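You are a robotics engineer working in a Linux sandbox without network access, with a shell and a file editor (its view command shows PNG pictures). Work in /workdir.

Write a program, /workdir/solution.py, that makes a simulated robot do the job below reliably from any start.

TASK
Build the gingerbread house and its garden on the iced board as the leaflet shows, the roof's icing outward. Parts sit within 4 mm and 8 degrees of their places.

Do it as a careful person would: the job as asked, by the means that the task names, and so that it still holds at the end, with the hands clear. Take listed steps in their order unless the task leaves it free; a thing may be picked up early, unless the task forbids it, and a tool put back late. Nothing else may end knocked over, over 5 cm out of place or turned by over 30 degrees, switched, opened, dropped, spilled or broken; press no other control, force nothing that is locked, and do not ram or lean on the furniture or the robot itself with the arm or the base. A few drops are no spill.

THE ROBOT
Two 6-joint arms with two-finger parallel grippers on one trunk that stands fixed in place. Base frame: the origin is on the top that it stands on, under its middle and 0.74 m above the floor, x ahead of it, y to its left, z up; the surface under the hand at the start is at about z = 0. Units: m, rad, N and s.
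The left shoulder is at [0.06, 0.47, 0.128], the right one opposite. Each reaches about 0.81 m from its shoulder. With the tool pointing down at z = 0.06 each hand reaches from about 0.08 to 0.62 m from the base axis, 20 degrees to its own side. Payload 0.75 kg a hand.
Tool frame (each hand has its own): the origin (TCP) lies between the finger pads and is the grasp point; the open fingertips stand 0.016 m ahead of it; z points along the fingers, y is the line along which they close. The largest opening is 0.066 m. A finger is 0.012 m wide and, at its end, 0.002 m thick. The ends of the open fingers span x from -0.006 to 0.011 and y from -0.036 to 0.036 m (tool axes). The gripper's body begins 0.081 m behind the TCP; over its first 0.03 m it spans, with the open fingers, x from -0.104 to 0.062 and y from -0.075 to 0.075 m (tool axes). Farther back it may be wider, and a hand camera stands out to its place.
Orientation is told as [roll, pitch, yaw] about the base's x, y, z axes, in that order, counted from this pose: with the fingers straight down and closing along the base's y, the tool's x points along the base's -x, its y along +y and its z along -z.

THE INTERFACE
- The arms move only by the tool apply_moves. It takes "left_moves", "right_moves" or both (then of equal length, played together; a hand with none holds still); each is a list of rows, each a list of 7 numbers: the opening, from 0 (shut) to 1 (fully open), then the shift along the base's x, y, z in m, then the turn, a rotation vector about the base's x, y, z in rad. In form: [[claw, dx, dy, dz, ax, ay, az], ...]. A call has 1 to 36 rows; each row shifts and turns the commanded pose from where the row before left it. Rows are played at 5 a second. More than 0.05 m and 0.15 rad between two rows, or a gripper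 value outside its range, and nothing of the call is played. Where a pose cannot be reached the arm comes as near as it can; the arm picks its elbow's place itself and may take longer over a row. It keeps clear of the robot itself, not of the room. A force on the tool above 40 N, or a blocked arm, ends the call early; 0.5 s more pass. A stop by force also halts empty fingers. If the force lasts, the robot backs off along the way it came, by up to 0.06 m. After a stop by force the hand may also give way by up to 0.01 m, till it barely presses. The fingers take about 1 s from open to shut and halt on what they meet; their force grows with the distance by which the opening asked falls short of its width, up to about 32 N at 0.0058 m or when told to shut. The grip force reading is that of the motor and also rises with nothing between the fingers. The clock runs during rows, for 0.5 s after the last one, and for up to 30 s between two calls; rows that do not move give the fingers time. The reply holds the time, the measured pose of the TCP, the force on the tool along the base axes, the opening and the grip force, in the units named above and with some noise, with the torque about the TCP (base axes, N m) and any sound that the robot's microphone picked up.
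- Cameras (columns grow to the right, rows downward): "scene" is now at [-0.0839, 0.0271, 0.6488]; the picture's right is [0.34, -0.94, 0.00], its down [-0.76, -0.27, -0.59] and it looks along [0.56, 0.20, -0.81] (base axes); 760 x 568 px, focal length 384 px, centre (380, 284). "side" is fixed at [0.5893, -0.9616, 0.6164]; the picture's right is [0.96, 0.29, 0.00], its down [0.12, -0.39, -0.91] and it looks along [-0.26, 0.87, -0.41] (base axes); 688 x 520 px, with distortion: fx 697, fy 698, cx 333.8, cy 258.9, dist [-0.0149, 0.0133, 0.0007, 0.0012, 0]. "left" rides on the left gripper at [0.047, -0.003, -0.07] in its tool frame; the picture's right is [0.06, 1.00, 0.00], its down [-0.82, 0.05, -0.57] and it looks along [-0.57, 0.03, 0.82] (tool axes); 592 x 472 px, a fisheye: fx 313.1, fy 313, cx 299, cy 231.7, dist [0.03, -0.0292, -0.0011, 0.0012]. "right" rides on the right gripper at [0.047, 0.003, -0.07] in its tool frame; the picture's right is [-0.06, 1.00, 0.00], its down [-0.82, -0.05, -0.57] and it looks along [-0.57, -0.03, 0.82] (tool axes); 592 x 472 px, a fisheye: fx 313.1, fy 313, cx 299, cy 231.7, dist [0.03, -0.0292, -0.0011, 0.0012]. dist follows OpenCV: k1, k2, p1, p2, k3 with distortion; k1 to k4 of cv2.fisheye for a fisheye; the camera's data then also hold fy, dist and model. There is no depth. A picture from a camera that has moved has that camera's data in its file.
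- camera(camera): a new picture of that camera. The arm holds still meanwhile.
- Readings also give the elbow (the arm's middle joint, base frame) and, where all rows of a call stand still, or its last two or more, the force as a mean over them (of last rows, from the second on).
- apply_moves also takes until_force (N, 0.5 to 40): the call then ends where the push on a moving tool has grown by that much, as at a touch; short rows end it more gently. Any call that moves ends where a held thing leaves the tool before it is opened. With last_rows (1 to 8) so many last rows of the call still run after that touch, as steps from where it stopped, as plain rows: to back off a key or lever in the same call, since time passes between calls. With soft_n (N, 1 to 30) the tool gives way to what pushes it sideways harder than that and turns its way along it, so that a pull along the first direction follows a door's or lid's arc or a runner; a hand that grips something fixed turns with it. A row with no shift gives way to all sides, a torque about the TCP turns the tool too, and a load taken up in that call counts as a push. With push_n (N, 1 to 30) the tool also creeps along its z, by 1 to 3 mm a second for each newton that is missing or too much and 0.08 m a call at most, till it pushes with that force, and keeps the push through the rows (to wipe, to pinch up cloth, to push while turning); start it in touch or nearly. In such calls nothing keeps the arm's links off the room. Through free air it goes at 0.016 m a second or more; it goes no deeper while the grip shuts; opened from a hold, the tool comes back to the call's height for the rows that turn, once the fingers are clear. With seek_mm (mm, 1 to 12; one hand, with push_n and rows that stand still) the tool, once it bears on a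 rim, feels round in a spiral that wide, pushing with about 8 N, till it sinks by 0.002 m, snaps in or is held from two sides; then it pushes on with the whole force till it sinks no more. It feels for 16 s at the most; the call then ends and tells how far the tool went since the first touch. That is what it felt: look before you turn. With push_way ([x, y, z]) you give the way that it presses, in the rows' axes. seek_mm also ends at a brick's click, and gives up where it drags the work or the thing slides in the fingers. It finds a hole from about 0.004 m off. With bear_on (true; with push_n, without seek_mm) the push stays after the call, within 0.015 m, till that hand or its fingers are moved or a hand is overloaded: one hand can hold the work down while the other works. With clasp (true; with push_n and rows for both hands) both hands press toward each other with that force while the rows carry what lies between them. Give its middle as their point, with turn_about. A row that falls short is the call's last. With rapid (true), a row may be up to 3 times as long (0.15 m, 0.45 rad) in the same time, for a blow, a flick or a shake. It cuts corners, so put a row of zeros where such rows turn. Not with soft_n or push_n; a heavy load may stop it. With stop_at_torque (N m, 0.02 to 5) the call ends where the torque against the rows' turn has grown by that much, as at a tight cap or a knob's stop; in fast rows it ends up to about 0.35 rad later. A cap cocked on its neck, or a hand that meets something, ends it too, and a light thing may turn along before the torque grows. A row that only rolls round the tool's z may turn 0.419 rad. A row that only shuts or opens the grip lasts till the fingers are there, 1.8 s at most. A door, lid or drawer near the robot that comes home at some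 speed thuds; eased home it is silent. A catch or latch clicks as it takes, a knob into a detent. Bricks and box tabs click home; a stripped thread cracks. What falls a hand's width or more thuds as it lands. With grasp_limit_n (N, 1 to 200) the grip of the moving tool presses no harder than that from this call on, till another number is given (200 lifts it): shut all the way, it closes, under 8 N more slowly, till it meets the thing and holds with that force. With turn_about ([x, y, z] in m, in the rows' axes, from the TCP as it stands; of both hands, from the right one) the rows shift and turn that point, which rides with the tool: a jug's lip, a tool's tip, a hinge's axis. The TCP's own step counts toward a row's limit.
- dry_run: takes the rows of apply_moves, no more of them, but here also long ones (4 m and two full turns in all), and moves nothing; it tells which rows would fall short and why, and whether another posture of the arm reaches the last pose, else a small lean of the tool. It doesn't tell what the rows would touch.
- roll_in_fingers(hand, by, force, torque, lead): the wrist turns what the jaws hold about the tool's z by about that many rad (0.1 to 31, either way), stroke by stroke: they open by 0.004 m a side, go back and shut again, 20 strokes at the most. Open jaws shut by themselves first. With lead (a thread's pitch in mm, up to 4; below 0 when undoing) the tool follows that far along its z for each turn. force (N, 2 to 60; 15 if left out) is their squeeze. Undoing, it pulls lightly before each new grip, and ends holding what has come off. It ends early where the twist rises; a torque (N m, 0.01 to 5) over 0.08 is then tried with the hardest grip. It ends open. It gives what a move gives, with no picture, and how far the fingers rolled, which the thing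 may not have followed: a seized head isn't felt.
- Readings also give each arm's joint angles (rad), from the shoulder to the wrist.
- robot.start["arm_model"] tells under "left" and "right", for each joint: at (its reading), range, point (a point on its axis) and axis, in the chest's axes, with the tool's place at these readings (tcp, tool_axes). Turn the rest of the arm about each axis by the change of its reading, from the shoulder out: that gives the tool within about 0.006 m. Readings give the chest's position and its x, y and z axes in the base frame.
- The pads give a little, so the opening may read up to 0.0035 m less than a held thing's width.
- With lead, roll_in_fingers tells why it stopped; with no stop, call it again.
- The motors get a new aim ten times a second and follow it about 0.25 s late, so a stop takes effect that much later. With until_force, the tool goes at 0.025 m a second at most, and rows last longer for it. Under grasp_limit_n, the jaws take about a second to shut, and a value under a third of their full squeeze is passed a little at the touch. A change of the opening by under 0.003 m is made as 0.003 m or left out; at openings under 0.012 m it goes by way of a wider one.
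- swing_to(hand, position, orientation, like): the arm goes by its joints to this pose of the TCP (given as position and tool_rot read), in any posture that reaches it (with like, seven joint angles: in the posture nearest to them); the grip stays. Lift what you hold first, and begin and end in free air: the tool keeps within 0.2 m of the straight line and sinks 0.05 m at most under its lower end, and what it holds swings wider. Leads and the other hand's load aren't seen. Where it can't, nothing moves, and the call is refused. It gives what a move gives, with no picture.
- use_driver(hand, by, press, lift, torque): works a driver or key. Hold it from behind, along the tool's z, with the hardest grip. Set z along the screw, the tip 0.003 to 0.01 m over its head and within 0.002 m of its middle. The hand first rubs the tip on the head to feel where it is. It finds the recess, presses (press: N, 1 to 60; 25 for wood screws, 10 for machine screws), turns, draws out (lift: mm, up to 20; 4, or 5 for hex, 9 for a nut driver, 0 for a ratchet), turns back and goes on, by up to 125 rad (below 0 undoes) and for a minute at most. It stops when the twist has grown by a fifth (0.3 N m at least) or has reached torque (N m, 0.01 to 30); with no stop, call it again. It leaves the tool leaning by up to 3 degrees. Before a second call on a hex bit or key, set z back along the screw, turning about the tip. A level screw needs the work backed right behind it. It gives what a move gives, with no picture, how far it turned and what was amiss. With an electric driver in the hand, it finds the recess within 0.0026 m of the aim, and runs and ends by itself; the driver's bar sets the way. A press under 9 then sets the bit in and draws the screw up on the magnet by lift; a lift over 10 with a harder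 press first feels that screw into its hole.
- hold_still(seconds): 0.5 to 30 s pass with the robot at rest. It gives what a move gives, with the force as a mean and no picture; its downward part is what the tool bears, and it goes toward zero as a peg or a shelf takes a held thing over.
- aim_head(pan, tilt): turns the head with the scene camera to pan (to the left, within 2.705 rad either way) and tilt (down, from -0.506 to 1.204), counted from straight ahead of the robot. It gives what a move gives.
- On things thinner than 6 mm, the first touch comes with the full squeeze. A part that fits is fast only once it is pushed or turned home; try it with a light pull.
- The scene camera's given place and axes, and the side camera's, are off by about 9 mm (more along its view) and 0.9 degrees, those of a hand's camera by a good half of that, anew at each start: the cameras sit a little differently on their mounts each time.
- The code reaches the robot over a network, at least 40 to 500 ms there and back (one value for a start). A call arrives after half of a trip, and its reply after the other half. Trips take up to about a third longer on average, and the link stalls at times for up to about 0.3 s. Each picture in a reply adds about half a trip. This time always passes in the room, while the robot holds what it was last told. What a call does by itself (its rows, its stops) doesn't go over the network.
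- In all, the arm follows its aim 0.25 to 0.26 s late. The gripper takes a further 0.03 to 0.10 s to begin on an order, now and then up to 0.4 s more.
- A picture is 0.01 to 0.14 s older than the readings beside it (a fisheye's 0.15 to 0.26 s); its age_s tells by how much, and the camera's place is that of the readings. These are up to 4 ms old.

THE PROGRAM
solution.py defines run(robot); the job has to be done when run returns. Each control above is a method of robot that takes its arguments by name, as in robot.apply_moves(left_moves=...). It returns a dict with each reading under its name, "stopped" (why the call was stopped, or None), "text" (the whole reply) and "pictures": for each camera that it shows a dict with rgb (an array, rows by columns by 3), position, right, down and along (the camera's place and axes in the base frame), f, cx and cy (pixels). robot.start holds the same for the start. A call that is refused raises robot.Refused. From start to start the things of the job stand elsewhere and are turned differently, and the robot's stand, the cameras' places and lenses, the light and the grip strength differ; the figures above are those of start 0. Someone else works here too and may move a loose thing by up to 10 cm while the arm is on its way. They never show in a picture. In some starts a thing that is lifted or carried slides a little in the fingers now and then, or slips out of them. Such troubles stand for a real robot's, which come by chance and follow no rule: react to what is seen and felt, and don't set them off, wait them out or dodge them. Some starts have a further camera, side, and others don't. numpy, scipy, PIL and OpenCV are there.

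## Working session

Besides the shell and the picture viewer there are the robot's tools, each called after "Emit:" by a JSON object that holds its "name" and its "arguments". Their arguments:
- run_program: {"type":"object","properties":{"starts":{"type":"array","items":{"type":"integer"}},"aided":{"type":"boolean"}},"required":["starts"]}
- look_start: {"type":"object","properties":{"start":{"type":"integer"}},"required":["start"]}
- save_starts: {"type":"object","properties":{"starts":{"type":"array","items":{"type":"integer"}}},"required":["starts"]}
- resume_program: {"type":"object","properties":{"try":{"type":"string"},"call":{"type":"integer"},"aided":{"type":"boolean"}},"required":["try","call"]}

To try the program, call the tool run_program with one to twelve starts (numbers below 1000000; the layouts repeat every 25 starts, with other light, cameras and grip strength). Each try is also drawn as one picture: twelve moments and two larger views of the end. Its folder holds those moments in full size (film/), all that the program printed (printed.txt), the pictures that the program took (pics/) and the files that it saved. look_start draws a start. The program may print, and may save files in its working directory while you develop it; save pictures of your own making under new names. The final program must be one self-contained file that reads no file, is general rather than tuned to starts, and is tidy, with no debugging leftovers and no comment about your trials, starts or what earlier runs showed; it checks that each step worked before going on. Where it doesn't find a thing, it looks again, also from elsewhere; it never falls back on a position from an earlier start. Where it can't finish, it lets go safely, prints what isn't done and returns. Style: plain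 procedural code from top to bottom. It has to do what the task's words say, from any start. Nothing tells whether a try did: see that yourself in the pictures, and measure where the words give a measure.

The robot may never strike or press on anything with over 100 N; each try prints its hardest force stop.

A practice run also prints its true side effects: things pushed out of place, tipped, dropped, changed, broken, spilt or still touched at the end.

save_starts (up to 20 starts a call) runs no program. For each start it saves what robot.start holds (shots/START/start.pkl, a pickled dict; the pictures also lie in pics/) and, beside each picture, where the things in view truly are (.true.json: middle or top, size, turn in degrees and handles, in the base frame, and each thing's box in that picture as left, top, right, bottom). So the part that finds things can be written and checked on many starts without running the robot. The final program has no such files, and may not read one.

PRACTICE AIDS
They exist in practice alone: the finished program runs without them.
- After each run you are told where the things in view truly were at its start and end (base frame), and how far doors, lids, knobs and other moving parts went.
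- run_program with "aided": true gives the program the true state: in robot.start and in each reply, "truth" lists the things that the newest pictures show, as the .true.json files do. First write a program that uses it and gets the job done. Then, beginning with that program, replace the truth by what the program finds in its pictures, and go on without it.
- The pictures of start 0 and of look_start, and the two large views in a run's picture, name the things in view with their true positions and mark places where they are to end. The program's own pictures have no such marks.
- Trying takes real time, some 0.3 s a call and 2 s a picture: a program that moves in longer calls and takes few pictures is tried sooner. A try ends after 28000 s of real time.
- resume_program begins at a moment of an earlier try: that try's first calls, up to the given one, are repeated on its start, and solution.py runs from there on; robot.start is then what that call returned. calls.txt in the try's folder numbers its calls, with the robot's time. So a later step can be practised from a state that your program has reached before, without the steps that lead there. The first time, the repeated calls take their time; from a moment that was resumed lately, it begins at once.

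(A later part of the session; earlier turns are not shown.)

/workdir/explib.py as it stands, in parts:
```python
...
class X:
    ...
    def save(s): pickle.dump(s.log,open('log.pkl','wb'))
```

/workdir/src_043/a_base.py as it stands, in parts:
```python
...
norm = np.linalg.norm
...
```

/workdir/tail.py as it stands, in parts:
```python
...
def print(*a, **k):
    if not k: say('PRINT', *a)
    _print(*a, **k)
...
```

Emit:
{"name": "run_program", "arguments": {"starts": [140012,151013,162023,173006,184010,195011,206014,217016,228019,239021,250007,261003], "aided": false}}

```text
start 140012: the program ran to its end; ended at 1829 s after 793 calls; force stops 0; side effects: none; picture: runs/043_start140012/film.png
truly, at the start (base frame, m): iced house board middle [0.255, 0.132, 0.008], turned -7.0 degrees; gingerbread side wall middle [0.251, 0.435, 0.048], turned -111.0 degrees; gingerbread roof panel middle [0.325, 0.406, 0.05], turned -111.0 degrees; gingerbread door gable middle [0.4, 0.377, 0.07], turned -111.0 degrees; lower tree half middle [0.308, -0.108, 0.042], turned -65.0 degrees; pointed tree half middle [0.349, -0.089, 0.051], turned -65.0 degrees; gingerbread side wall middle [0.288, 0.42, 0.048], turned -111.0 degrees; gingerbread roof panel middle [0.362, 0.391, 0.05], turned -111.0 degrees; gingerbread window gable middle [0.437, 0.362, 0.07], turned -111.0 degrees; lower tree half middle [0.344, -0.184, 0.042], turned -65.0 degrees; pointed tree half middle [0.385, -0.165, 0.051], turned -65.0 degrees; gingerbread man middle [0.267, -0.125, 0.047], turned -65.0 degrees; gingerbread fence middle [0.3, -0.197, 0.034], turned -65.0 degrees; lollipop middle [0.406, 0.117, 0.009], turned 177.0 degrees; lollipop middle [0.477,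 0.047, 0.009], turned 27.0 degrees; striped candy stick middle [0.24, -0.186, 0.03], turned -65.0 degrees
truly, at the end (base frame, m): iced house board middle [0.255, 0.131, 0.008], turned -7.0 degrees; gingerbread side wall middle [0.216, 0.168, 0.048], turned 82.0 degrees; gingerbread roof panel middle [0.226, 0.168, 0.114], turned -97.0 degrees; gingerbread door gable middle [0.254, 0.12, 0.078], turned 173.0 degrees; lower tree half middle [0.152, 0.165, 0.037], turned -7.0 degrees; pointed tree half middle [0.152, 0.166, 0.054], turned 83.0 degrees; gingerbread side wall middle [0.302, 0.157, 0.048], turned 82.0 degrees; gingerbread roof panel middle [0.292, 0.159, 0.114], turned 83.0 degrees; gingerbread window gable middle [0.265, 0.206, 0.078], turned 172.0 degrees; lower tree half middle [0.364, 0.136, 0.037], turned 173.0 degrees; pointed tree half middle [0.364, 0.137, 0.054], turned 82.0 degrees; gingerbread man middle [0.187, 0.066, 0.043], turned -8.0 degrees; gingerbread fence middle [0.304, 0.049, 0.03], turned -7.0 degrees; lollipop middle [0.131, 0.075, 0.043], turned -56.0 degrees; lollipop middle [0.366, 0.044, 0.043], turned 103.0 degrees; striped candy stick middle [0.259, 0.162, 0.149], turned -97.0 degrees
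The house and its garden are built.

start 151013: the program ran to its end; ended at 1460 s after 685 calls; force stops 0; side effects: none; picture: runs/043_start151013/film.png
truly, at the start (base frame, m): iced house board middle [0.173, 0.163, 0.008], turned 93.0 degrees; gingerbread side wall middle [0.201, 0.424, 0.048], turned -91.0 degrees; gingerbread roof panel middle [0.281, 0.422, 0.05], turned -91.0 degrees; gingerbread door gable middle [0.361, 0.42, 0.07], turned -91.0 degrees; lower tree half middle [0.257, -0.1, 0.042], turned -80.0 degrees; pointed tree half middle [0.302, -0.092, 0.051], turned -80.0 degrees; gingerbread side wall middle [0.241, 0.423, 0.048], turned -91.0 degrees; gingerbread roof panel middle [0.321, 0.421, 0.05], turned -91.0 degrees; gingerbread window gable middle [0.401, 0.419, 0.07], turned -91.0 degrees; lower tree half middle [0.272, -0.183, 0.042], turned -80.0 degrees; pointed tree half middle [0.317, -0.175, 0.051], turned -80.0 degrees; gingerbread man middle [0.213, -0.106, 0.047], turned -80.0 degrees; gingerbread fence middle [0.227, -0.185, 0.034], turned -80.0 degrees; lollipop middle [0.398, 0.017, 0.009], turned 111.0 degrees; lollipop middle [0.324, 0.071, 0.009], turned -176.0 degrees; striped candy stick middle [0.171, -0.158, 0.03], turned -80.0 degrees
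truly, at the end (base frame, m): iced house board middle [0.173, 0.163, 0.008], turned 93.0 degrees; gingerbread side wall middle [0.143, 0.118, 0.048], turned 3.0 degrees; gingerbread roof panel middle [0.145, 0.128, 0.114], turned 3.0 degrees; gingerbread door gable middle [0.185, 0.164, 0.078], turned 93.0 degrees; lower tree half middle [0.159, 0.055, 0.037], turned 93.0 degrees; pointed tree half middle [0.16, 0.056, 0.054], turned -177.0 degrees; gingerbread side wall middle [0.138, 0.204, 0.048], turned -177.0 degrees; gingerbread roof panel middle [0.138, 0.195, 0.114], turned -177.0 degrees; gingerbread window gable middle [0.099, 0.159, 0.078], turned 93.0 degrees; lower tree half middle [0.146, 0.268, 0.037], turned -87.0 degrees; pointed tree half middle [0.146, 0.269, 0.054], turned -177.0 degrees; gingerbread man middle [0.251, 0.11, 0.043], turned 93.0 degrees; gingerbread fence middle [0.245, 0.224, 0.03], turned -87.0 degrees; lollipop middle [0.251, 0.052, 0.043], turned 165.0 degrees; lollipop middle [0.237, 0.288, 0.043], turned -159.0 degrees; striped candy stick middle [0.142, 0.161, 0.149], turned -177.0 degrees
yellow lollipop: it didn't go in
The house and its garden are built.

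start 162023: the program ran to its end; ended at 1243 s after 612 calls; force stops 0; side effects: none; picture: runs/043_start162023/film.png
truly, at the start (base frame, m): iced house board middle [0.193, 0.172, 0.008], turned 90.0 degrees; gingerbread side wall middle [0.254, 0.485, 0.048], turned -112.0 degrees; gingerbread roof panel middle [0.329, 0.455, 0.05], turned -112.0 degrees; gingerbread door gable middle [0.403, 0.426, 0.07], turned -112.0 degrees; lower tree half middle [0.293, -0.036, 0.042], turned -86.0 degrees; pointed tree half middle [0.338, -0.033, 0.051], turned -86.0 degrees; gingerbread side wall middle [0.292, 0.47, 0.048], turned -112.0 degrees; gingerbread roof panel middle [0.366, 0.44, 0.05], turned -112.0 degrees; gingerbread window gable middle [0.44, 0.411, 0.07], turned -112.0 degrees; lower tree half middle [0.299, -0.12, 0.042], turned -86.0 degrees; pointed tree half middle [0.344, -0.116, 0.051], turned -86.0 degrees; gingerbread man middle [0.248, -0.037, 0.047], turned -86.0 degrees; gingerbread fence middle [0.254, -0.117, 0.034], turned -86.0 degrees; lollipop middle [0.194, -0.218, 0.009], turned -99.0 degrees; lollipop middle [0.437, 0.196, 0.009], turned -44.0 degrees; striped candy stick middle [0.201, -0.085, 0.03], turned -86.0 degrees
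truly, at the end (base frame, m): iced house board middle [0.193, 0.172, 0.008], turned 90.0 degrees; gingerbread side wall middle [0.162, 0.128, 0.048], turned 0.0 degrees; gingerbread roof panel middle [0.162, 0.138, 0.115], turned 1.0 degrees; gingerbread door gable middle [0.204, 0.171, 0.078], turned -89.0 degrees; lower tree half middle [0.174, 0.066, 0.037], turned -89.0 degrees; pointed tree half middle [0.174, 0.067, 0.054], turned -179.0 degrees; gingerbread side wall middle [0.161, 0.214, 0.048], turned -180.0 degrees; gingerbread roof panel middle [0.161, 0.204, 0.114], turned -179.0 degrees; gingerbread window gable middle [0.119, 0.171, 0.078], turned -90.0 degrees; lower tree half middle [0.172, 0.278, 0.037], turned -89.0 degrees; pointed tree half middle [0.173, 0.278, 0.054], turned -180.0 degrees; gingerbread man middle [0.269, 0.114, 0.043], turned 90.0 degrees; gingerbread fence middle [0.268, 0.23, 0.03], turned -90.0 degrees; lollipop middle [0.266, 0.057, 0.043], turned 123.0 degrees; lollipop middle [0.263, 0.295, 0.043], turned -4.0 degrees; striped candy stick middle [0.161, 0.171, 0.149], turned 1.0 degrees
The house and its garden are built.

start 173006: the program ran to its end; ended at 2266 s after 871 calls; force stops 0; side effects: none; picture: runs/043_start173006/film.png
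truly, at the start (base frame, m): iced house board middle [0.241, 0.242, 0.008], turned -179.0 degrees; gingerbread side wall middle [0.262, 0.487, 0.048], turned -81.0 degrees; gingerbread roof panel middle [0.341, 0.5, 0.05], turned -81.0 degrees; gingerbread door gable middle [0.42, 0.513, 0.07], turned -81.0 degrees; lower tree half middle [0.268, -0.057, 0.042], turned -78.0 degrees; pointed tree half middle [0.311, -0.048, 0.051], turned -78.0 degrees; gingerbread side wall middle [0.301, 0.493, 0.048], turned -81.0 degrees; gingerbread roof panel middle [0.38, 0.506, 0.05], turned -81.0 degrees; gingerbread window gable middle [0.459, 0.519, 0.07], turned -81.0 degrees; lower tree half middle [0.285, -0.139, 0.042], turned -78.0 degrees; pointed tree half middle [0.329, -0.13, 0.051], turned -78.0 degrees; gingerbread man middle [0.223, -0.065, 0.047], turned -78.0 degrees; gingerbread fence middle [0.24, -0.143, 0.034], turned -78.0 degrees; lollipop middle [0.482, 0.278, 0.009], turned -53.0 degrees; lollipop middle [0.154, 0.052, 0.009], turned -44.0 degrees; striped candy stick middle [0.184, -0.119, 0.03], turned -78.0 degrees
truly, at the end (base frame, m): iced house board middle [0.241, 0.242, 0.008], turned -179.0 degrees; gingerbread side wall middle [0.285, 0.211, 0.048], turned 92.0 degrees; gingerbread roof panel middle [0.276, 0.213, 0.114], turned 91.0 degrees; gingerbread door gable middle [0.241, 0.253, 0.078], turned -179.0 degrees; lower tree half middle [0.349, 0.225, 0.037], turned -179.0 degrees; pointed tree half middle [0.348, 0.226, 0.054], turned 91.0 degrees; gingerbread side wall middle [0.198, 0.209, 0.048], turned -89.0 degrees; gingerbread roof panel middle [0.209, 0.208, 0.114], turned -89.0 degrees; gingerbread window gable middle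 [0.243, 0.167, 0.078], turned -179.0 degrees; lower tree half middle [0.135, 0.218, 0.037], turned -179.0 degrees; pointed tree half middle [0.134, 0.219, 0.054], turned -89.0 degrees; gingerbread man middle [0.298, 0.319, 0.043], turned -178.0 degrees; gingerbread fence middle [0.182, 0.314, 0.03], turned 1.0 degrees; lollipop middle [0.355, 0.316, 0.043], turned 64.0 degrees; lollipop middle [0.117, 0.311, 0.043], turned 107.0 degrees; striped candy stick middle [0.242, 0.21, 0.149], turned -89.0 degrees
fence: it didn't go in
yellow lollipop: it didn't go in
The house and its garden are built.

start 184010: the program ran to its end; ended at 1804 s after 785 calls; force stops 0; side effects: none; picture: runs/043_start184010/film.png
truly, at the start (base frame, m): iced house board middle [0.302, 0.17, 0.008], turned 12.0 degrees; gingerbread side wall middle [0.201, 0.437, 0.048], turned -100.0 degrees; gingerbread roof panel middle [0.28, 0.423, 0.05], turned -100.0 degrees; gingerbread door gable middle [0.358, 0.409, 0.07], turned -100.0 degrees; lower tree half middle [0.261, -0.106, 0.042], turned -85.0 degrees; pointed tree half middle [0.306, -0.103, 0.051], turned -85.0 degrees; gingerbread side wall middle [0.24, 0.43, 0.048], turned -100.0 degrees; gingerbread roof panel middle [0.319, 0.416, 0.05], turned -100.0 degrees; gingerbread window gable middle [0.398, 0.402, 0.07], turned -100.0 degrees; lower tree half middle [0.267, -0.19, 0.042], turned -85.0 degrees; pointed tree half middle [0.312, -0.186, 0.051], turned -85.0 degrees; gingerbread man middle [0.216, -0.108, 0.047], turned -85.0 degrees; gingerbread fence middle [0.222, -0.187, 0.034], turned -85.0 degrees; lollipop middle [0.494, -0.078, 0.009], turned 23.0 degrees; lollipop middle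 [0.516, -0.214, 0.009], turned 161.0 degrees; striped candy stick middle [0.169, -0.155, 0.03], turned -85.0 degrees
truly, at the end (base frame, m): iced house board middle [0.302, 0.17, 0.008], turned 12.0 degrees; gingerbread side wall middle [0.254, 0.191, 0.048], turned -78.0 degrees; gingerbread roof panel middle [0.263, 0.193, 0.115], turned -78.0 degrees; gingerbread door gable middle [0.304, 0.158, 0.078], turned 12.0 degrees; lower tree half middle [0.193, 0.167, 0.037], turned 12.0 degrees; pointed tree half middle [0.193, 0.166, 0.054], turned 102.0 degrees; gingerbread side wall middle [0.338, 0.21, 0.048], turned -78.0 degrees; gingerbread roof panel middle [0.327, 0.21, 0.115], turned 102.0 degrees; gingerbread window gable middle [0.286, 0.242, 0.078], turned -168.0 degrees; lower tree half middle [0.402, 0.214, 0.037], turned -167.0 degrees; pointed tree half middle [0.402, 0.212, 0.054], turned -78.0 degrees; gingerbread man middle [0.262, 0.084, 0.043], turned 12.0 degrees; gingerbread fence middle [0.376, 0.109, 0.03], turned -168.0 degrees; lollipop middle [0.204, 0.076, 0.043], turned -30.0 degrees; lollipop middle [0.437, 0.126, 0.043], turned -17.0 degrees; striped candy stick middle [0.295, 0.201, 0.149], turned -78.0 degrees
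lower tree half: the fingers didn't get around it
yellow lollipop: the fingers didn't get around it
red lollipop: it didn't go in
The house and its garden are built.

start 195011: the program ran to its end; ended at 1338 s after 629 calls; force stops 0; side effects: none; picture: runs/043_start195011/film.png
truly, at the start (base frame, m): iced house board middle [0.3, 0.208, 0.008], turned 5.0 degrees; gingerbread side wall middle [0.197, 0.474, 0.048], turned -75.0 degrees; gingerbread roof panel middle [0.274, 0.495, 0.05], turned -75.0 degrees; gingerbread door gable middle [0.352, 0.515, 0.07], turned -75.0 degrees; lower tree half middle [0.237, -0.047, 0.042], turned -84.0 degrees; pointed tree half middle [0.282, -0.042, 0.051], turned -84.0 degrees; gingerbread side wall middle [0.236, 0.484, 0.048], turned -75.0 degrees; gingerbread roof panel middle [0.313, 0.505, 0.05], turned -75.0 degrees; gingerbread window gable middle [0.39, 0.525, 0.07], turned -75.0 degrees; lower tree half middle [0.246, -0.13, 0.042], turned -84.0 degrees; pointed tree half middle [0.29, -0.126, 0.051], turned -84.0 degrees; gingerbread man middle [0.192, -0.049, 0.047], turned -84.0 degrees; gingerbread fence middle [0.2, -0.129, 0.034], turned -84.0 degrees; lollipop middle [0.455, -0.196, 0.009], turned -142.0 degrees; lollipop middle [0.402, -0.173, 0.009], turned -97.0 degrees; striped candy stick middle [0.147, -0.098, 0.03], turned -84.0 degrees
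truly, at the end (base frame, m): iced house board middle [0.3, 0.208, 0.008], turned 5.0 degrees; gingerbread side wall middle [0.254, 0.236, 0.048], turned -85.0 degrees; gingerbread roof panel middle [0.264, 0.237, 0.115], turned -85.0 degrees; gingerbread door gable middle [0.301, 0.197, 0.078], turned 5.0 degrees; lower tree half middle [0.191, 0.217, 0.037], turned 6.0 degrees; pointed tree half middle [0.191, 0.218, 0.054], turned -84.0 degrees; gingerbread side wall middle [0.339, 0.244, 0.048], turned 95.0 degrees; gingerbread roof panel middle [0.33, 0.243, 0.114], turned 95.0 degrees; gingerbread window gable middle [0.293, 0.282, 0.078], turned -175.0 degrees; lower tree half middle [0.405, 0.237, 0.037], turned -175.0 degrees; pointed tree half middle [0.405, 0.237, 0.054], turned 95.0 degrees; gingerbread man middle [0.25, 0.128, 0.043], turned 6.0 degrees; gingerbread fence middle [0.365, 0.139, 0.03], turned -175.0 degrees; lollipop middle [0.192, 0.125, 0.043], turned 90.0 degrees; lollipop middle [0.427, 0.148, 0.043], turned 176.0 degrees; striped candy stick middle [0.297, 0.24, 0.149], turned 95.0 degrees
gingerbread man: it didn't go in
The house and its garden are built.

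start 206014: the program ran to its end; ended at 1480 s after 648 calls; force stops 0; side effects: none; picture: runs/043_start206014/film.png
truly, at the start (base frame, m): iced house board middle [0.313, 0.172, 0.008], turned -88.0 degrees; gingerbread side wall middle [0.263, 0.468, 0.048], turned -103.0 degrees; gingerbread roof panel middle [0.341, 0.45, 0.05], turned -103.0 degrees; gingerbread door gable middle [0.419, 0.432, 0.07], turned -103.0 degrees; lower tree half middle [0.356, -0.086, 0.042], turned -94.0 degrees; pointed tree half middle [0.401, -0.09, 0.051], turned -94.0 degrees; gingerbread side wall middle [0.302, 0.459, 0.048], turned -103.0 degrees; gingerbread roof panel middle [0.38, 0.441, 0.05], turned -103.0 degrees; gingerbread window gable middle [0.458, 0.423, 0.07], turned -103.0 degrees; lower tree half middle [0.35, -0.17, 0.042], turned -94.0 degrees; pointed tree half middle [0.395, -0.173, 0.051], turned -94.0 degrees; gingerbread man middle [0.311, -0.081, 0.047], turned -94.0 degrees; gingerbread fence middle [0.305, -0.161, 0.034], turned -94.0 degrees; lollipop middle [0.465, 0.215, 0.009], turned 94.0 degrees; lollipop middle [0.162, -0.114, 0.009], turned -51.0 degrees; striped candy stick middle [0.258, -0.121, 0.03], turned -94.0 degrees
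truly, at the end (base frame, m): iced house board middle [0.313, 0.172, 0.008], turned -88.0 degrees; gingerbread side wall middle [0.343, 0.216, 0.048], turned 2.0 degrees; gingerbread roof panel middle [0.344, 0.206, 0.115], turned -179.0 degrees; gingerbread door gable middle [0.301, 0.172, 0.078], turned -88.0 degrees; lower tree half middle [0.329, 0.279, 0.037], turned -88.0 degrees; pointed tree half middle [0.329, 0.279, 0.054], turned 2.0 degrees; gingerbread side wall middle [0.346, 0.13, 0.048], turned -178.0 degrees; gingerbread roof panel middle [0.345, 0.139, 0.115], turned 1.0 degrees; gingerbread window gable middle [0.388, 0.174, 0.078], turned 92.0 degrees; lower tree half middle [0.337, 0.066, 0.037], turned -88.0 degrees; pointed tree half middle [0.336, 0.065, 0.054], turned -178.0 degrees; gingerbread man middle [0.236, 0.227, 0.043], turned -88.0 degrees; gingerbread fence middle [0.239, 0.112, 0.03], turned 92.0 degrees; lollipop middle [0.237, 0.285, 0.043], turned -83.0 degrees; lollipop middle [0.245, 0.048, 0.043], turned -132.0 degrees; striped candy stick middle [0.343, 0.173, 0.149], turned -179.0 degrees
The house and its garden are built.

start 217016: the program ran to its end; ended at 1698 s after 778 calls; force stops 0; side effects: none; picture: runs/043_start217016/film.png
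truly, at the start (base frame, m): iced house board middle [0.292, 0.243, 0.008], turned -86.0 degrees; gingerbread side wall middle [0.266, 0.527, 0.048], turned -84.0 degrees; gingerbread roof panel middle [0.346, 0.534, 0.05], turned -84.0 degrees; gingerbread door gable middle [0.426, 0.542, 0.07], turned -84.0 degrees; lower tree half middle [0.259, 0.002, 0.042], turned -72.0 degrees; pointed tree half middle [0.302, 0.016, 0.051], turned -72.0 degrees; gingerbread side wall middle [0.306, 0.53, 0.048], turned -84.0 degrees; gingerbread roof panel middle [0.386, 0.538, 0.05], turned -84.0 degrees; gingerbread window gable middle [0.465, 0.546, 0.07], turned -84.0 degrees; lower tree half middle [0.286, -0.078, 0.042], turned -72.0 degrees; pointed tree half middle [0.328, -0.064, 0.051], turned -72.0 degrees; gingerbread man middle [0.216, -0.01, 0.047], turned -72.0 degrees; gingerbread fence middle [0.241, -0.086, 0.034], turned -72.0 degrees; lollipop middle [0.455, 0.123, 0.009], turned 149.0 degrees; lollipop middle [0.467, -0.11, 0.009], turned 4.0 degrees; striped candy stick middle [0.182, -0.068, 0.03], turned -72.0 degrees
truly, at the end (base frame, m): iced house board middle [0.292, 0.243, 0.008], turned -86.0 degrees; gingerbread side wall middle [0.322, 0.288, 0.048], turned -176.0 degrees; gingerbread roof panel middle [0.323, 0.279, 0.115], turned -176.0 degrees; gingerbread door gable middle [0.282, 0.243, 0.078], turned -86.0 degrees; lower tree half middle [0.305, 0.351, 0.037], turned -86.0 degrees; pointed tree half middle [0.305, 0.351, 0.054], turned 4.0 degrees; gingerbread side wall middle [0.328, 0.203, 0.048], turned -176.0 degrees; gingerbread roof panel middle [0.328, 0.212, 0.115], turned 4.0 degrees; gingerbread window gable middle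 [0.367, 0.249, 0.078], turned 94.0 degrees; lower tree half middle [0.32, 0.138, 0.037], turned 94.0 degrees; pointed tree half middle [0.319, 0.137, 0.054], turned -176.0 degrees; gingerbread man middle [0.213, 0.296, 0.043], turned -86.0 degrees; gingerbread fence middle [0.221, 0.181, 0.03], turned 94.0 degrees; lollipop middle [0.213, 0.354, 0.043], turned -110.0 degrees; lollipop middle [0.229, 0.117, 0.043], turned 16.0 degrees; striped candy stick middle [0.326, 0.246, 0.149], turned 4.0 degrees
fence: it didn't go in
red lollipop: the fingers didn't get around it
The house and its garden are built.

start 228019: the program ran to its end; ended at 1470 s after 688 calls; force stops 0; side effects: none; picture: runs/043_start228019/film.png
truly, at the start (base frame, m): iced house board middle [0.359, 0.143, 0.008], turned -88.0 degrees; gingerbread side wall middle [0.21, 0.466, 0.048], turned -101.0 degrees; gingerbread roof panel middle [0.288, 0.45, 0.05], turned -101.0 degrees; gingerbread door gable middle [0.367, 0.435, 0.07], turned -101.0 degrees; lower tree half middle [0.322, -0.104, 0.042], turned -101.0 degrees; pointed tree half middle [0.366, -0.112, 0.051], turned -101.0 degrees; gingerbread side wall middle [0.249, 0.458, 0.048], turned -101.0 degrees; gingerbread roof panel middle [0.327, 0.443, 0.05], turned -101.0 degrees; gingerbread window gable middle [0.406, 0.428, 0.07], turned -101.0 degrees; lower tree half middle [0.306, -0.187, 0.042], turned -101.0 degrees; pointed tree half middle [0.351, -0.195, 0.051], turned -101.0 degrees; gingerbread man middle [0.278, -0.094, 0.047], turned -101.0 degrees; gingerbread fence middle [0.263, -0.172, 0.034], turned -101.0 degrees; lollipop middle [0.148, -0.141, 0.009], turned -2.0 degrees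; lollipop middle [0.445, -0.203, 0.009], turned 161.0 degrees; striped candy stick middle [0.221, -0.128, 0.03], turned -101.0 degrees
truly, at the end (base frame, m): iced house board middle [0.359, 0.143, 0.008], turned -88.0 degrees; gingerbread side wall middle [0.389, 0.186, 0.048], turned 2.0 degrees; gingerbread roof panel middle [0.391, 0.176, 0.114], turned -178.0 degrees; gingerbread door gable middle [0.347, 0.141, 0.078], turned -88.0 degrees; lower tree half middle [0.375, 0.249, 0.037], turned -88.0 degrees; pointed tree half middle [0.374, 0.25, 0.054], turned 2.0 degrees; gingerbread side wall middle [0.392, 0.101, 0.048], turned -178.0 degrees; gingerbread roof panel middle [0.394, 0.109, 0.115], turned 2.0 degrees; gingerbread window gable middle [0.433, 0.144, 0.078], turned 92.0 degrees; lower tree half middle [0.383, 0.036, 0.037], turned 92.0 degrees; pointed tree half middle [0.384, 0.037, 0.054], turned 2.0 degrees; gingerbread man middle [0.283, 0.197, 0.043], turned -87.0 degrees; gingerbread fence middle [0.287, 0.082, 0.03], turned 92.0 degrees; lollipop middle [0.282, 0.256, 0.043], turned -18.0 degrees; lollipop middle [0.292, 0.019, 0.043], turned -99.0 degrees; striped candy stick middle [0.391, 0.143, 0.149], turned 2.0 degrees
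side wall: it didn't go in
The house and its garden are built.

start 239021: the program ran to its end; ended at 1461 s after 635 calls; force stops 0; side effects: none; picture: runs/043_start239021/film.png
truly, at the start (base frame, m): iced house board middle [0.283, 0.221, 0.008], turned -90.0 degrees; gingerbread side wall middle [0.214, 0.465, 0.048], turned -92.0 degrees; gingerbread roof panel middle [0.294, 0.463, 0.05], turned -92.0 degrees; gingerbread door gable middle [0.374, 0.46, 0.07], turned -92.0 degrees; lower tree half middle [0.316, -0.034, 0.042], turned -86.0 degrees; pointed tree half middle [0.361, -0.031, 0.051], turned -86.0 degrees; gingerbread side wall middle [0.254, 0.464, 0.048], turned -92.0 degrees; gingerbread roof panel middle [0.334, 0.461, 0.05], turned -92.0 degrees; gingerbread window gable middle [0.414, 0.459, 0.07], turned -92.0 degrees; lower tree half middle [0.322, -0.118, 0.042], turned -86.0 degrees; pointed tree half middle [0.367, -0.115, 0.051], turned -86.0 degrees; gingerbread man middle [0.271, -0.035, 0.047], turned -86.0 degrees; gingerbread fence middle [0.276, -0.115, 0.034], turned -86.0 degrees; lollipop middle [0.16, -0.07, 0.009], turned 168.0 degrees; lollipop middle [0.456, 0.162, 0.009], turned -78.0 degrees; striped candy stick middle [0.224, -0.082, 0.03], turned -86.0 degrees
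truly, at the end (base frame, m): iced house board middle [0.283, 0.221, 0.008], turned -90.0 degrees; gingerbread side wall middle [0.315, 0.264, 0.048], turned 180.0 degrees; gingerbread roof panel middle [0.315, 0.253, 0.114], turned 180.0 degrees; gingerbread door gable middle [0.272, 0.22, 0.078], turned 90.0 degrees; lower tree half middle [0.303, 0.327, 0.037], turned -90.0 degrees; pointed tree half middle [0.303, 0.328, 0.054], turned 180.0 degrees; gingerbread side wall middle [0.314, 0.177, 0.048], turned -180.0 degrees; gingerbread roof panel middle [0.314, 0.186, 0.114], turned 0.0 degrees; gingerbread window gable middle [0.358, 0.22, 0.078], turned 90.0 degrees; lower tree half middle [0.303, 0.113, 0.037], turned 89.0 degrees; pointed tree half middle [0.302, 0.114, 0.054], turned 0.0 degrees; gingerbread man middle [0.208, 0.28, 0.043], turned -90.0 degrees; gingerbread fence middle [0.208, 0.162, 0.03], turned 90.0 degrees; lollipop middle [0.211, 0.337, 0.043], turned -16.0 degrees; lollipop middle [0.21, 0.099, 0.043], turned 47.0 degrees; striped candy stick middle [0.315, 0.22, 0.149], turned 0.0 degrees
The house and its garden are built.

start 250007: the program ran to its end; ended at 1623 s after 695 calls; force stops 0; side effects: none; picture: runs/043_start250007/film.png
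truly, at the start (base frame, m): iced house board middle [0.271, 0.187, 0.008], turned 169.0 degrees; gingerbread side wall middle [0.197, 0.448, 0.048], turned -83.0 degrees; gingerbread roof panel middle [0.277, 0.457, 0.05], turned -83.0 degrees; gingerbread door gable middle [0.356, 0.466, 0.07], turned -83.0 degrees; lower tree half middle [0.305, -0.097, 0.042], turned -70.0 degrees; pointed tree half middle [0.348, -0.082, 0.051], turned -70.0 degrees; gingerbread side wall middle [0.237, 0.452, 0.048], turned -83.0 degrees; gingerbread roof panel middle [0.316, 0.461, 0.05], turned -83.0 degrees; gingerbread window gable middle [0.396, 0.47, 0.07], turned -83.0 degrees; lower tree half middle [0.334, -0.176, 0.042], turned -70.0 degrees; pointed tree half middle [0.376, -0.161, 0.051], turned -70.0 degrees; gingerbread man middle [0.262, -0.111, 0.047], turned -70.0 degrees; gingerbread fence middle [0.289, -0.186, 0.034], turned -70.0 degrees; lollipop middle [0.425, 0.126, 0.009], turned -166.0 degrees; lollipop middle [0.147, 0.005, 0.009], turned 120.0 degrees; striped candy stick middle [0.23, -0.169, 0.03], turned -70.0 degrees
truly, at the end (base frame, m): iced house board middle [0.271, 0.187, 0.008], turned 169.0 degrees; gingerbread side wall middle [0.308, 0.148, 0.048], turned -101.0 degrees; gingerbread roof panel middle [0.297, 0.149, 0.114], turned 79.0 degrees; gingerbread door gable middle [0.273, 0.197, 0.078], turned 169.0 degrees; lower tree half middle [0.372, 0.147, 0.037], turned 170.0 degrees; pointed tree half middle [0.372, 0.148, 0.054], turned 79.0 degrees; gingerbread side wall middle [0.223, 0.163, 0.048], turned -101.0 degrees; gingerbread roof panel middle [0.232, 0.161, 0.114], turned -101.0 degrees; gingerbread window gable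 middle [0.256, 0.113, 0.078], turned 170.0 degrees; lower tree half middle [0.163, 0.187, 0.037], turned -10.0 degrees; pointed tree half middle [0.163, 0.185, 0.054], turned 79.0 degrees; gingerbread man middle [0.343, 0.249, 0.043], turned 169.0 degrees; gingerbread fence middle [0.228, 0.27, 0.03], turned -11.0 degrees; lollipop middle [0.398, 0.236, 0.043], turned 97.0 degrees; lollipop middle [0.165, 0.28, 0.043], turned 151.0 degrees; striped candy stick middle [0.264, 0.155, 0.149], turned -101.0 degrees
side wall: it didn't go in
gingerbread man: it didn't go in
The house and its garden are built.

start 261003: the program ran to its end; ended at 1459 s after 619 calls; force stops 0; side effects: none; picture: runs/043_start261003/film.png
truly, at the start (base frame, m): iced house board middle [0.333, 0.166, 0.008], turned -89.0 degrees; gingerbread side wall middle [0.265, 0.458, 0.048], turned -97.0 degrees; gingerbread roof panel middle [0.344, 0.448, 0.05], turned -97.0 degrees; gingerbread door gable middle [0.424, 0.439, 0.07], turned -97.0 degrees; lower tree half middle [0.34, -0.104, 0.042], turned -86.0 degrees; pointed tree half middle [0.385, -0.1, 0.051], turned -86.0 degrees; gingerbread side wall middle [0.305, 0.453, 0.048], turned -97.0 degrees; gingerbread roof panel middle [0.384, 0.444, 0.05], turned -97.0 degrees; gingerbread window gable middle [0.464, 0.434, 0.07], turned -97.0 degrees; lower tree half middle [0.346, -0.187, 0.042], turned -86.0 degrees; pointed tree half middle [0.391, -0.184, 0.051], turned -86.0 degrees; gingerbread man middle [0.295, -0.105, 0.047], turned -86.0 degrees; gingerbread fence middle [0.301, -0.185, 0.034], turned -86.0 degrees; lollipop middle [0.179, 0.163, 0.009], turned -114.0 degrees; lollipop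 middle [0.4, 0.002, 0.009], turned -43.0 degrees; striped candy stick middle [0.248, -0.152, 0.03], turned -86.0 degrees
truly, at the end (base frame, m): iced house board middle [0.333, 0.166, 0.008], turned -89.0 degrees; gingerbread side wall middle [0.364, 0.209, 0.048], turned -179.0 degrees; gingerbread roof panel middle [0.364, 0.2, 0.115], turned -179.0 degrees; gingerbread door gable middle [0.322, 0.165, 0.078], turned 91.0 degrees; lower tree half middle [0.352, 0.273, 0.037], turned -89.0 degrees; pointed tree half middle [0.352, 0.273, 0.054], turned 1.0 degrees; gingerbread side wall middle [0.366, 0.123, 0.048], turned 1.0 degrees; gingerbread roof panel middle [0.367, 0.133, 0.115], turned 1.0 degrees; gingerbread window gable middle [0.408, 0.167, 0.078], turned 91.0 degrees; lower tree half middle [0.355, 0.059, 0.037], turned 91.0 degrees; pointed tree half middle [0.354, 0.06, 0.054], turned 1.0 degrees; gingerbread man middle [0.257, 0.224, 0.043], turned -89.0 degrees; gingerbread fence middle [0.26, 0.107, 0.03], turned 91.0 degrees; lollipop middle [0.26, 0.28, 0.043], turned 104.0 degrees; lollipop middle [0.262, 0.042, 0.043], turned -156.0 degrees; striped candy stick middle [0.366, 0.166, 0.149], turned 1.0 degrees
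fence: it didn't go in
The house and its garden are built.
```

```bash
cd /workdir && ls runs/043_start140012 runs/043_start140012/film && ls *.py && grep -l "truly" -r runs/043_start140012 --include=*.txt --include=*.json | head
```

```text
runs/043_start140012:
calls.txt
film
film.png
pics
printed.txt
solution.py

runs/043_start140012/film:
00_0s.png
01_52s.png
02_119s.png
03_207s.png
04_304s.png
05_420s.png
06_664s.png
07_916s.png
08_1131s.png
09_1323s.png
10_1629s.png
11_1829s.png
ba.py
build.py
cr.py
dev.py
dv.py
e1.py
e2.py
e3.py
e4.py
e5.py
e6.py
ed.py
ev.py
exp1.py
exp2.py
exp3.py
exp4.py
exp5.py
exp6.py
exp7.py
exp8.py
exp9.py
explib.py
final_033.py
final_043.py
fing0.py
fing1.py
geo.py
ins.py
kin0.py
kin1.py
kin2.py
m.py
mont.py
mv.py
plotj.py
pm.py
rk.py
rp.py
shapeba.py
so.py
solution.py
sp.py
st.py
sv.py
t1.py
t10.py
t11.py
t12.py
t13.py
t14.py
t15.py
t16.py
t17.py
t18.py
t19.py
t2.py
t3.py
t4.py
t5.py
t6.py
t7.py
t8.py
t9.py
tail.py
tb.py
tb2.py
tbody.py
tbody2.py
tbody3.py
tf.py
tfall.py
tfall2.py
tg.py
ti.py
tj.py
tk.py
tl.py
tl2.py
tl3.py
tl4.py
tm.py
tmoved.py
tn.py
tp.py
tp2.py
tp3.py
tq.py
tq2.py
tr.py
tro.py
ts.py
tsag.py
tt.py
tu.py
tv.py
tw.py
tw2.py
tw3.py
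tx.py
```

View /workdir/runs/043_start173006/film.png

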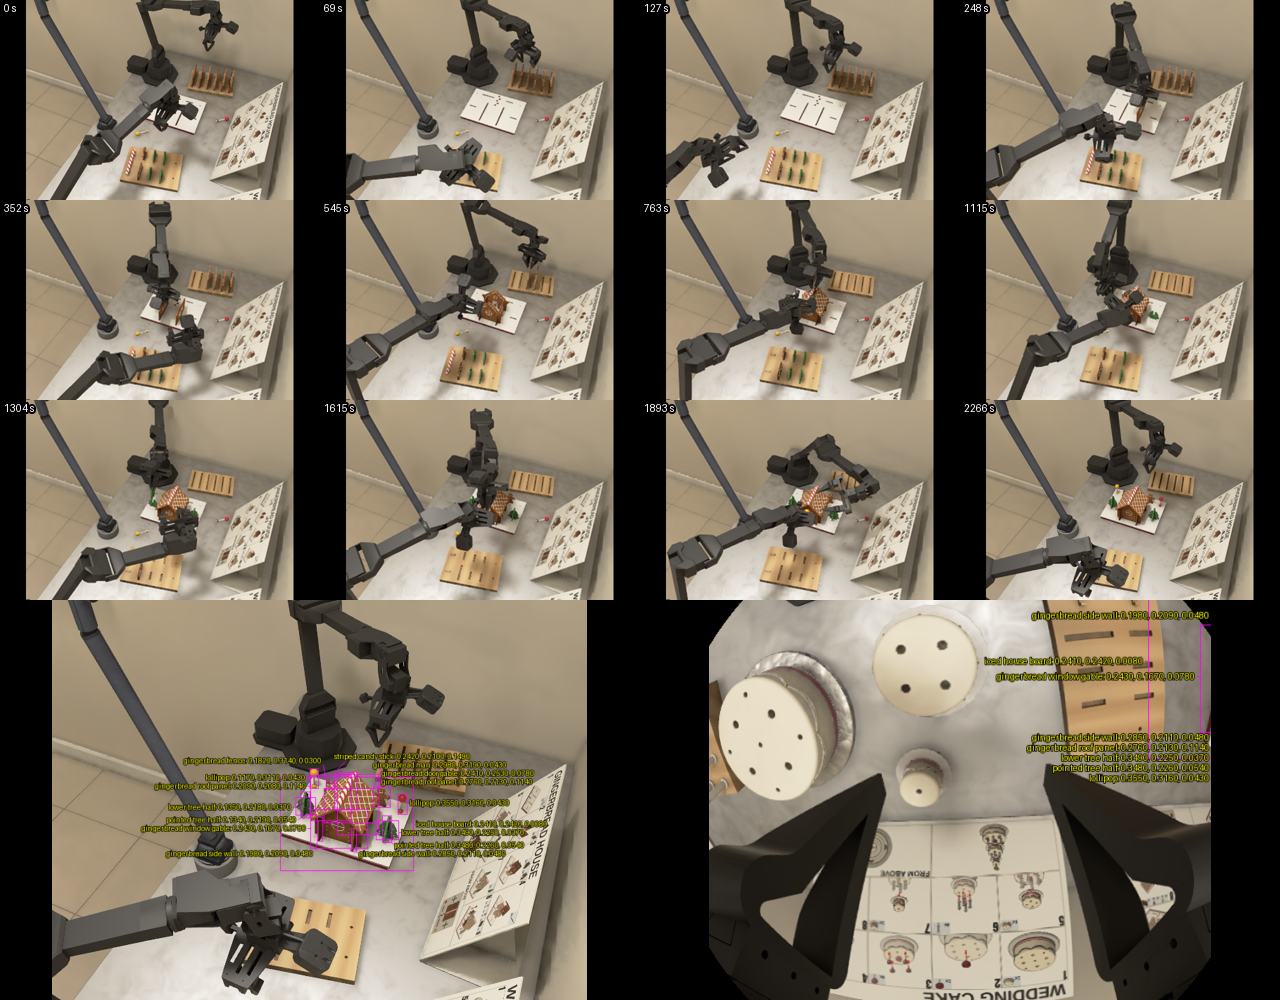

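```bash
cd /workdir && cat > me.py <<'EOF'
# measure end poses: lines "start: board x y yaw | 15 x (x y z yaw)" in the order of the run's report
import sys, numpy as np
names='wall roof door lower pointed wall roof window lower pointed man fence lolli lolli stick'.split()
G={'wall':[(-43,32),(43,32)],'roof':[(-33.3,32),(33.3,32)],'door':[(0,-11)],'window':[(0,75)],'lower':[(-107,20),(107,20)],
   'pointed':[(-107,20),(107,20)],'man':[(-58,-75)],'fence':[(58,-75)],'lolli':[(122,-72),(-115.4,-72)],'stick':[(0,32)]}
Z=dict(wall=48,roof=114.5,door=78,window=78,lower=37,pointed=54,man=43,fence=30,lolli=43,stick=149)
Y=dict(wall=90,roof=90,door=0,window=0,lower=0,pointed=90,man=0,fence=0,stick=90)
for line in open(sys.argv[1]):
    if ':' not in line: continue
    s,rest=line.split(':'); b,p=rest.split('|'); bx,by,a=map(float,b.split()); P=np.array(p.split(),float).reshape(15,4)
    c,sn=np.cos(np.radians(a)),np.sin(np.radians(a)); worst=(0,''); wa=0; ok=True
    for n,(x,y,z,yaw) in zip(names,P):
        u=np.array([c*(x-bx)+sn*(y-by),-sn*(x-bx)+c*(y-by)]); g=min(G[n],key=lambda g:np.hypot(*(u-g)))
        d=np.linalg.norm(np.r_[u-g,z-Z[n]]); worst=max(worst,(d,n))
        if n in Y:
            want=Y[n]; per=180
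            if n=='roof': want=90*np.sign(g[0]); per=360
            wa=max(wa,abs((yaw-a-want+per/2)%per-per/2))
    print(s,'worst %.1f mm (%s), worst turn %.0f deg'%(*worst,wa))
EOF
cat > e043.txt <<'EOF'
140012: 255 131 -7 | 216 168 48 82 226 168 114 -97 254 120 78 173 152 165 37 -7 152 166 54 83 302 157 48 82 292 159 114 83 265 206 78 172 364 136 37 173 364 137 54 82 187 66 43 -8 304 49 30 -7 131 75 43 0 366 44 43 0 259 162 149 -97
151013: 173 163 93 | 143 118 48 3 145 128 114 3 185 164 78 93 159 55 37 93 160 56 54 -177 138 204 48 -177 138 195 114 -177 99 159 78 93 146 268 37 -87 146 269 54 -177 251 110 43 93 245 224 30 -87 251 52 43 0 237 288 43 0 142 161 149 -177
162023: 193 172 90 | 162 128 48 0 162 138 115 1 204 171 78 -89 174 66 37 -89 174 67 54 -179 161 214 48 -180 161 204 114 -179 119 171 78 -90 172 278 37 -89 173 278 54 -180 269 114 43 90 268 230 30 -90 266 57 43 0 263 295 43 0 161 171 149 1
173006: 241 242 -179 | 285 211 48 92 276 213 114 91 241 253 78 -179 349 225 37 -179 348 226 54 91 198 209 48 -89 209 208 114 -89 243 167 78 -179 135 218 37 -179 134 219 54 -89 298 319 43 -178 182 314 30 1 355 316 43 0 117 311 43 0 242 210 149 -89
184010: 302 170 12 | 254 191 48 -78 263 193 115 -78 304 158 78 12 193 167 37 12 193 166 54 102 338 210 48 -78 327 210 115 102 286 242 78 -168 402 214 37 -167 402 212 54 -78 262 84 43 12 376 109 30 -168 204 76 43 0 437 126 43 0 295 201 149 -78
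195011: 300 208 5 | 254 236 48 -85 264 237 115 -85 301 197 78 5 191 217 37 6 191 218 54 -84 339 244 48 95 330 243 114 95 293 282 78 -175 405 237 37 -175 405 237 54 95 250 128 43 6 365 139 30 -175 192 125 43 0 427 148 43 0 297 240 149 95
206014: 313 172 -88 | 343 216 48 2 344 206 115 -179 301 172 78 -88 329 279 37 -88 329 279 54 2 346 130 48 -178 345 139 115 1 388 174 78 92 337 66 37 -88 336 65 54 -178 236 227 43 -88 239 112 30 92 237 285 43 0 245 48 43 0 343 173 149 -179
217016: 292 243 -86 | 322 288 48 -176 323 279 115 -176 282 243 78 -86 305 351 37 -86 305 351 54 4 328 203 48 -176 328 212 115 4 367 249 78 94 320 138 37 94 319 137 54 -176 213 296 43 -86 221 181 30 94 213 354 43 0 229 117 43 0 326 246 149 4
228019: 359 143 -88 | 389 186 48 2 391 176 114 -178 347 141 78 -88 375 249 37 -88 374 250 54 2 392 101 48 -178 394 109 115 2 433 144 78 92 383 36 37 92 384 37 54 2 283 197 43 -87 287 82 30 92 282 256 43 0 292 19 43 0 391 143 149 2
239021: 283 221 -90 | 315 264 48 180 315 253 114 180 272 220 78 90 303 327 37 -90 303 328 54 180 314 177 48 -180 314 186 114 0 358 220 78 90 303 113 37 89 302 114 54 0 208 280 43 -90 208 162 30 90 211 337 43 0 210 99 43 0 315 220 149 0
250007: 271 187 169 | 308 148 48 -101 297 149 114 79 273 197 78 169 372 147 37 170 372 148 54 79 223 163 48 -101 232 161 114 -101 256 113 78 170 163 187 37 -10 163 185 54 79 343 249 43 169 228 270 30 -11 398 236 43 0 165 280 43 0 264 155 149 -101
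261003: 333 166 -89 | 364 209 48 -179 364 200 115 -179 322 165 78 91 352 273 37 -89 352 273 54 1 366 123 48 1 367 133 115 1 408 167 78 91 355 59 37 91 354 60 54 1 257 224 43 -89 260 107 30 91 260 280 43 0 262 42 43 0 366 166 149 1
EOF
python3 me.py e043.txt
python3 - <<'EOF'
from PIL import Image
import glob
fs=sorted(glob.glob('/workdir/runs/043_*/'))
ims=[]
for f in fs:
    im=Image.open(sorted(glob.glob(f+'film/*.png'))[-1]); w,h=im.size
    ims.append(im.crop((int(w*.3),int(h*.25),int(w*.8),int(h*.75))).resize((400,300)))
print(w,h)
o=Image.new('RGB',(1600,900))
for k,im in enumerate(ims): o.paste(im,(k%4*400,k//4*300))
o.save('/workdir/v/a.png')
EOF
```

```text
140012 worst 2.7 mm (man), worst turn 1 deg
151013 worst 2.3 mm (roof), worst turn 0 deg
162023 worst 2.2 mm (lolli), worst turn 1 deg
173006 worst 2.7 mm (roof), worst turn 1 deg
184010 worst 2.2 mm (lower), worst turn 1 deg
195011 worst 1.7 mm (lower), worst turn 1 deg
206014 worst 2.0 mm (stick), worst turn 1 deg
217016 worst 2.2 mm (stick), worst turn 0 deg
228019 worst 2.7 mm (roof), worst turn 1 deg
239021 worst 2.0 mm (roof), worst turn 1 deg
250007 worst 2.9 mm (pointed), worst turn 1 deg
261003 worst 1.5 mm (roof), worst turn 0 deg
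640 400
```

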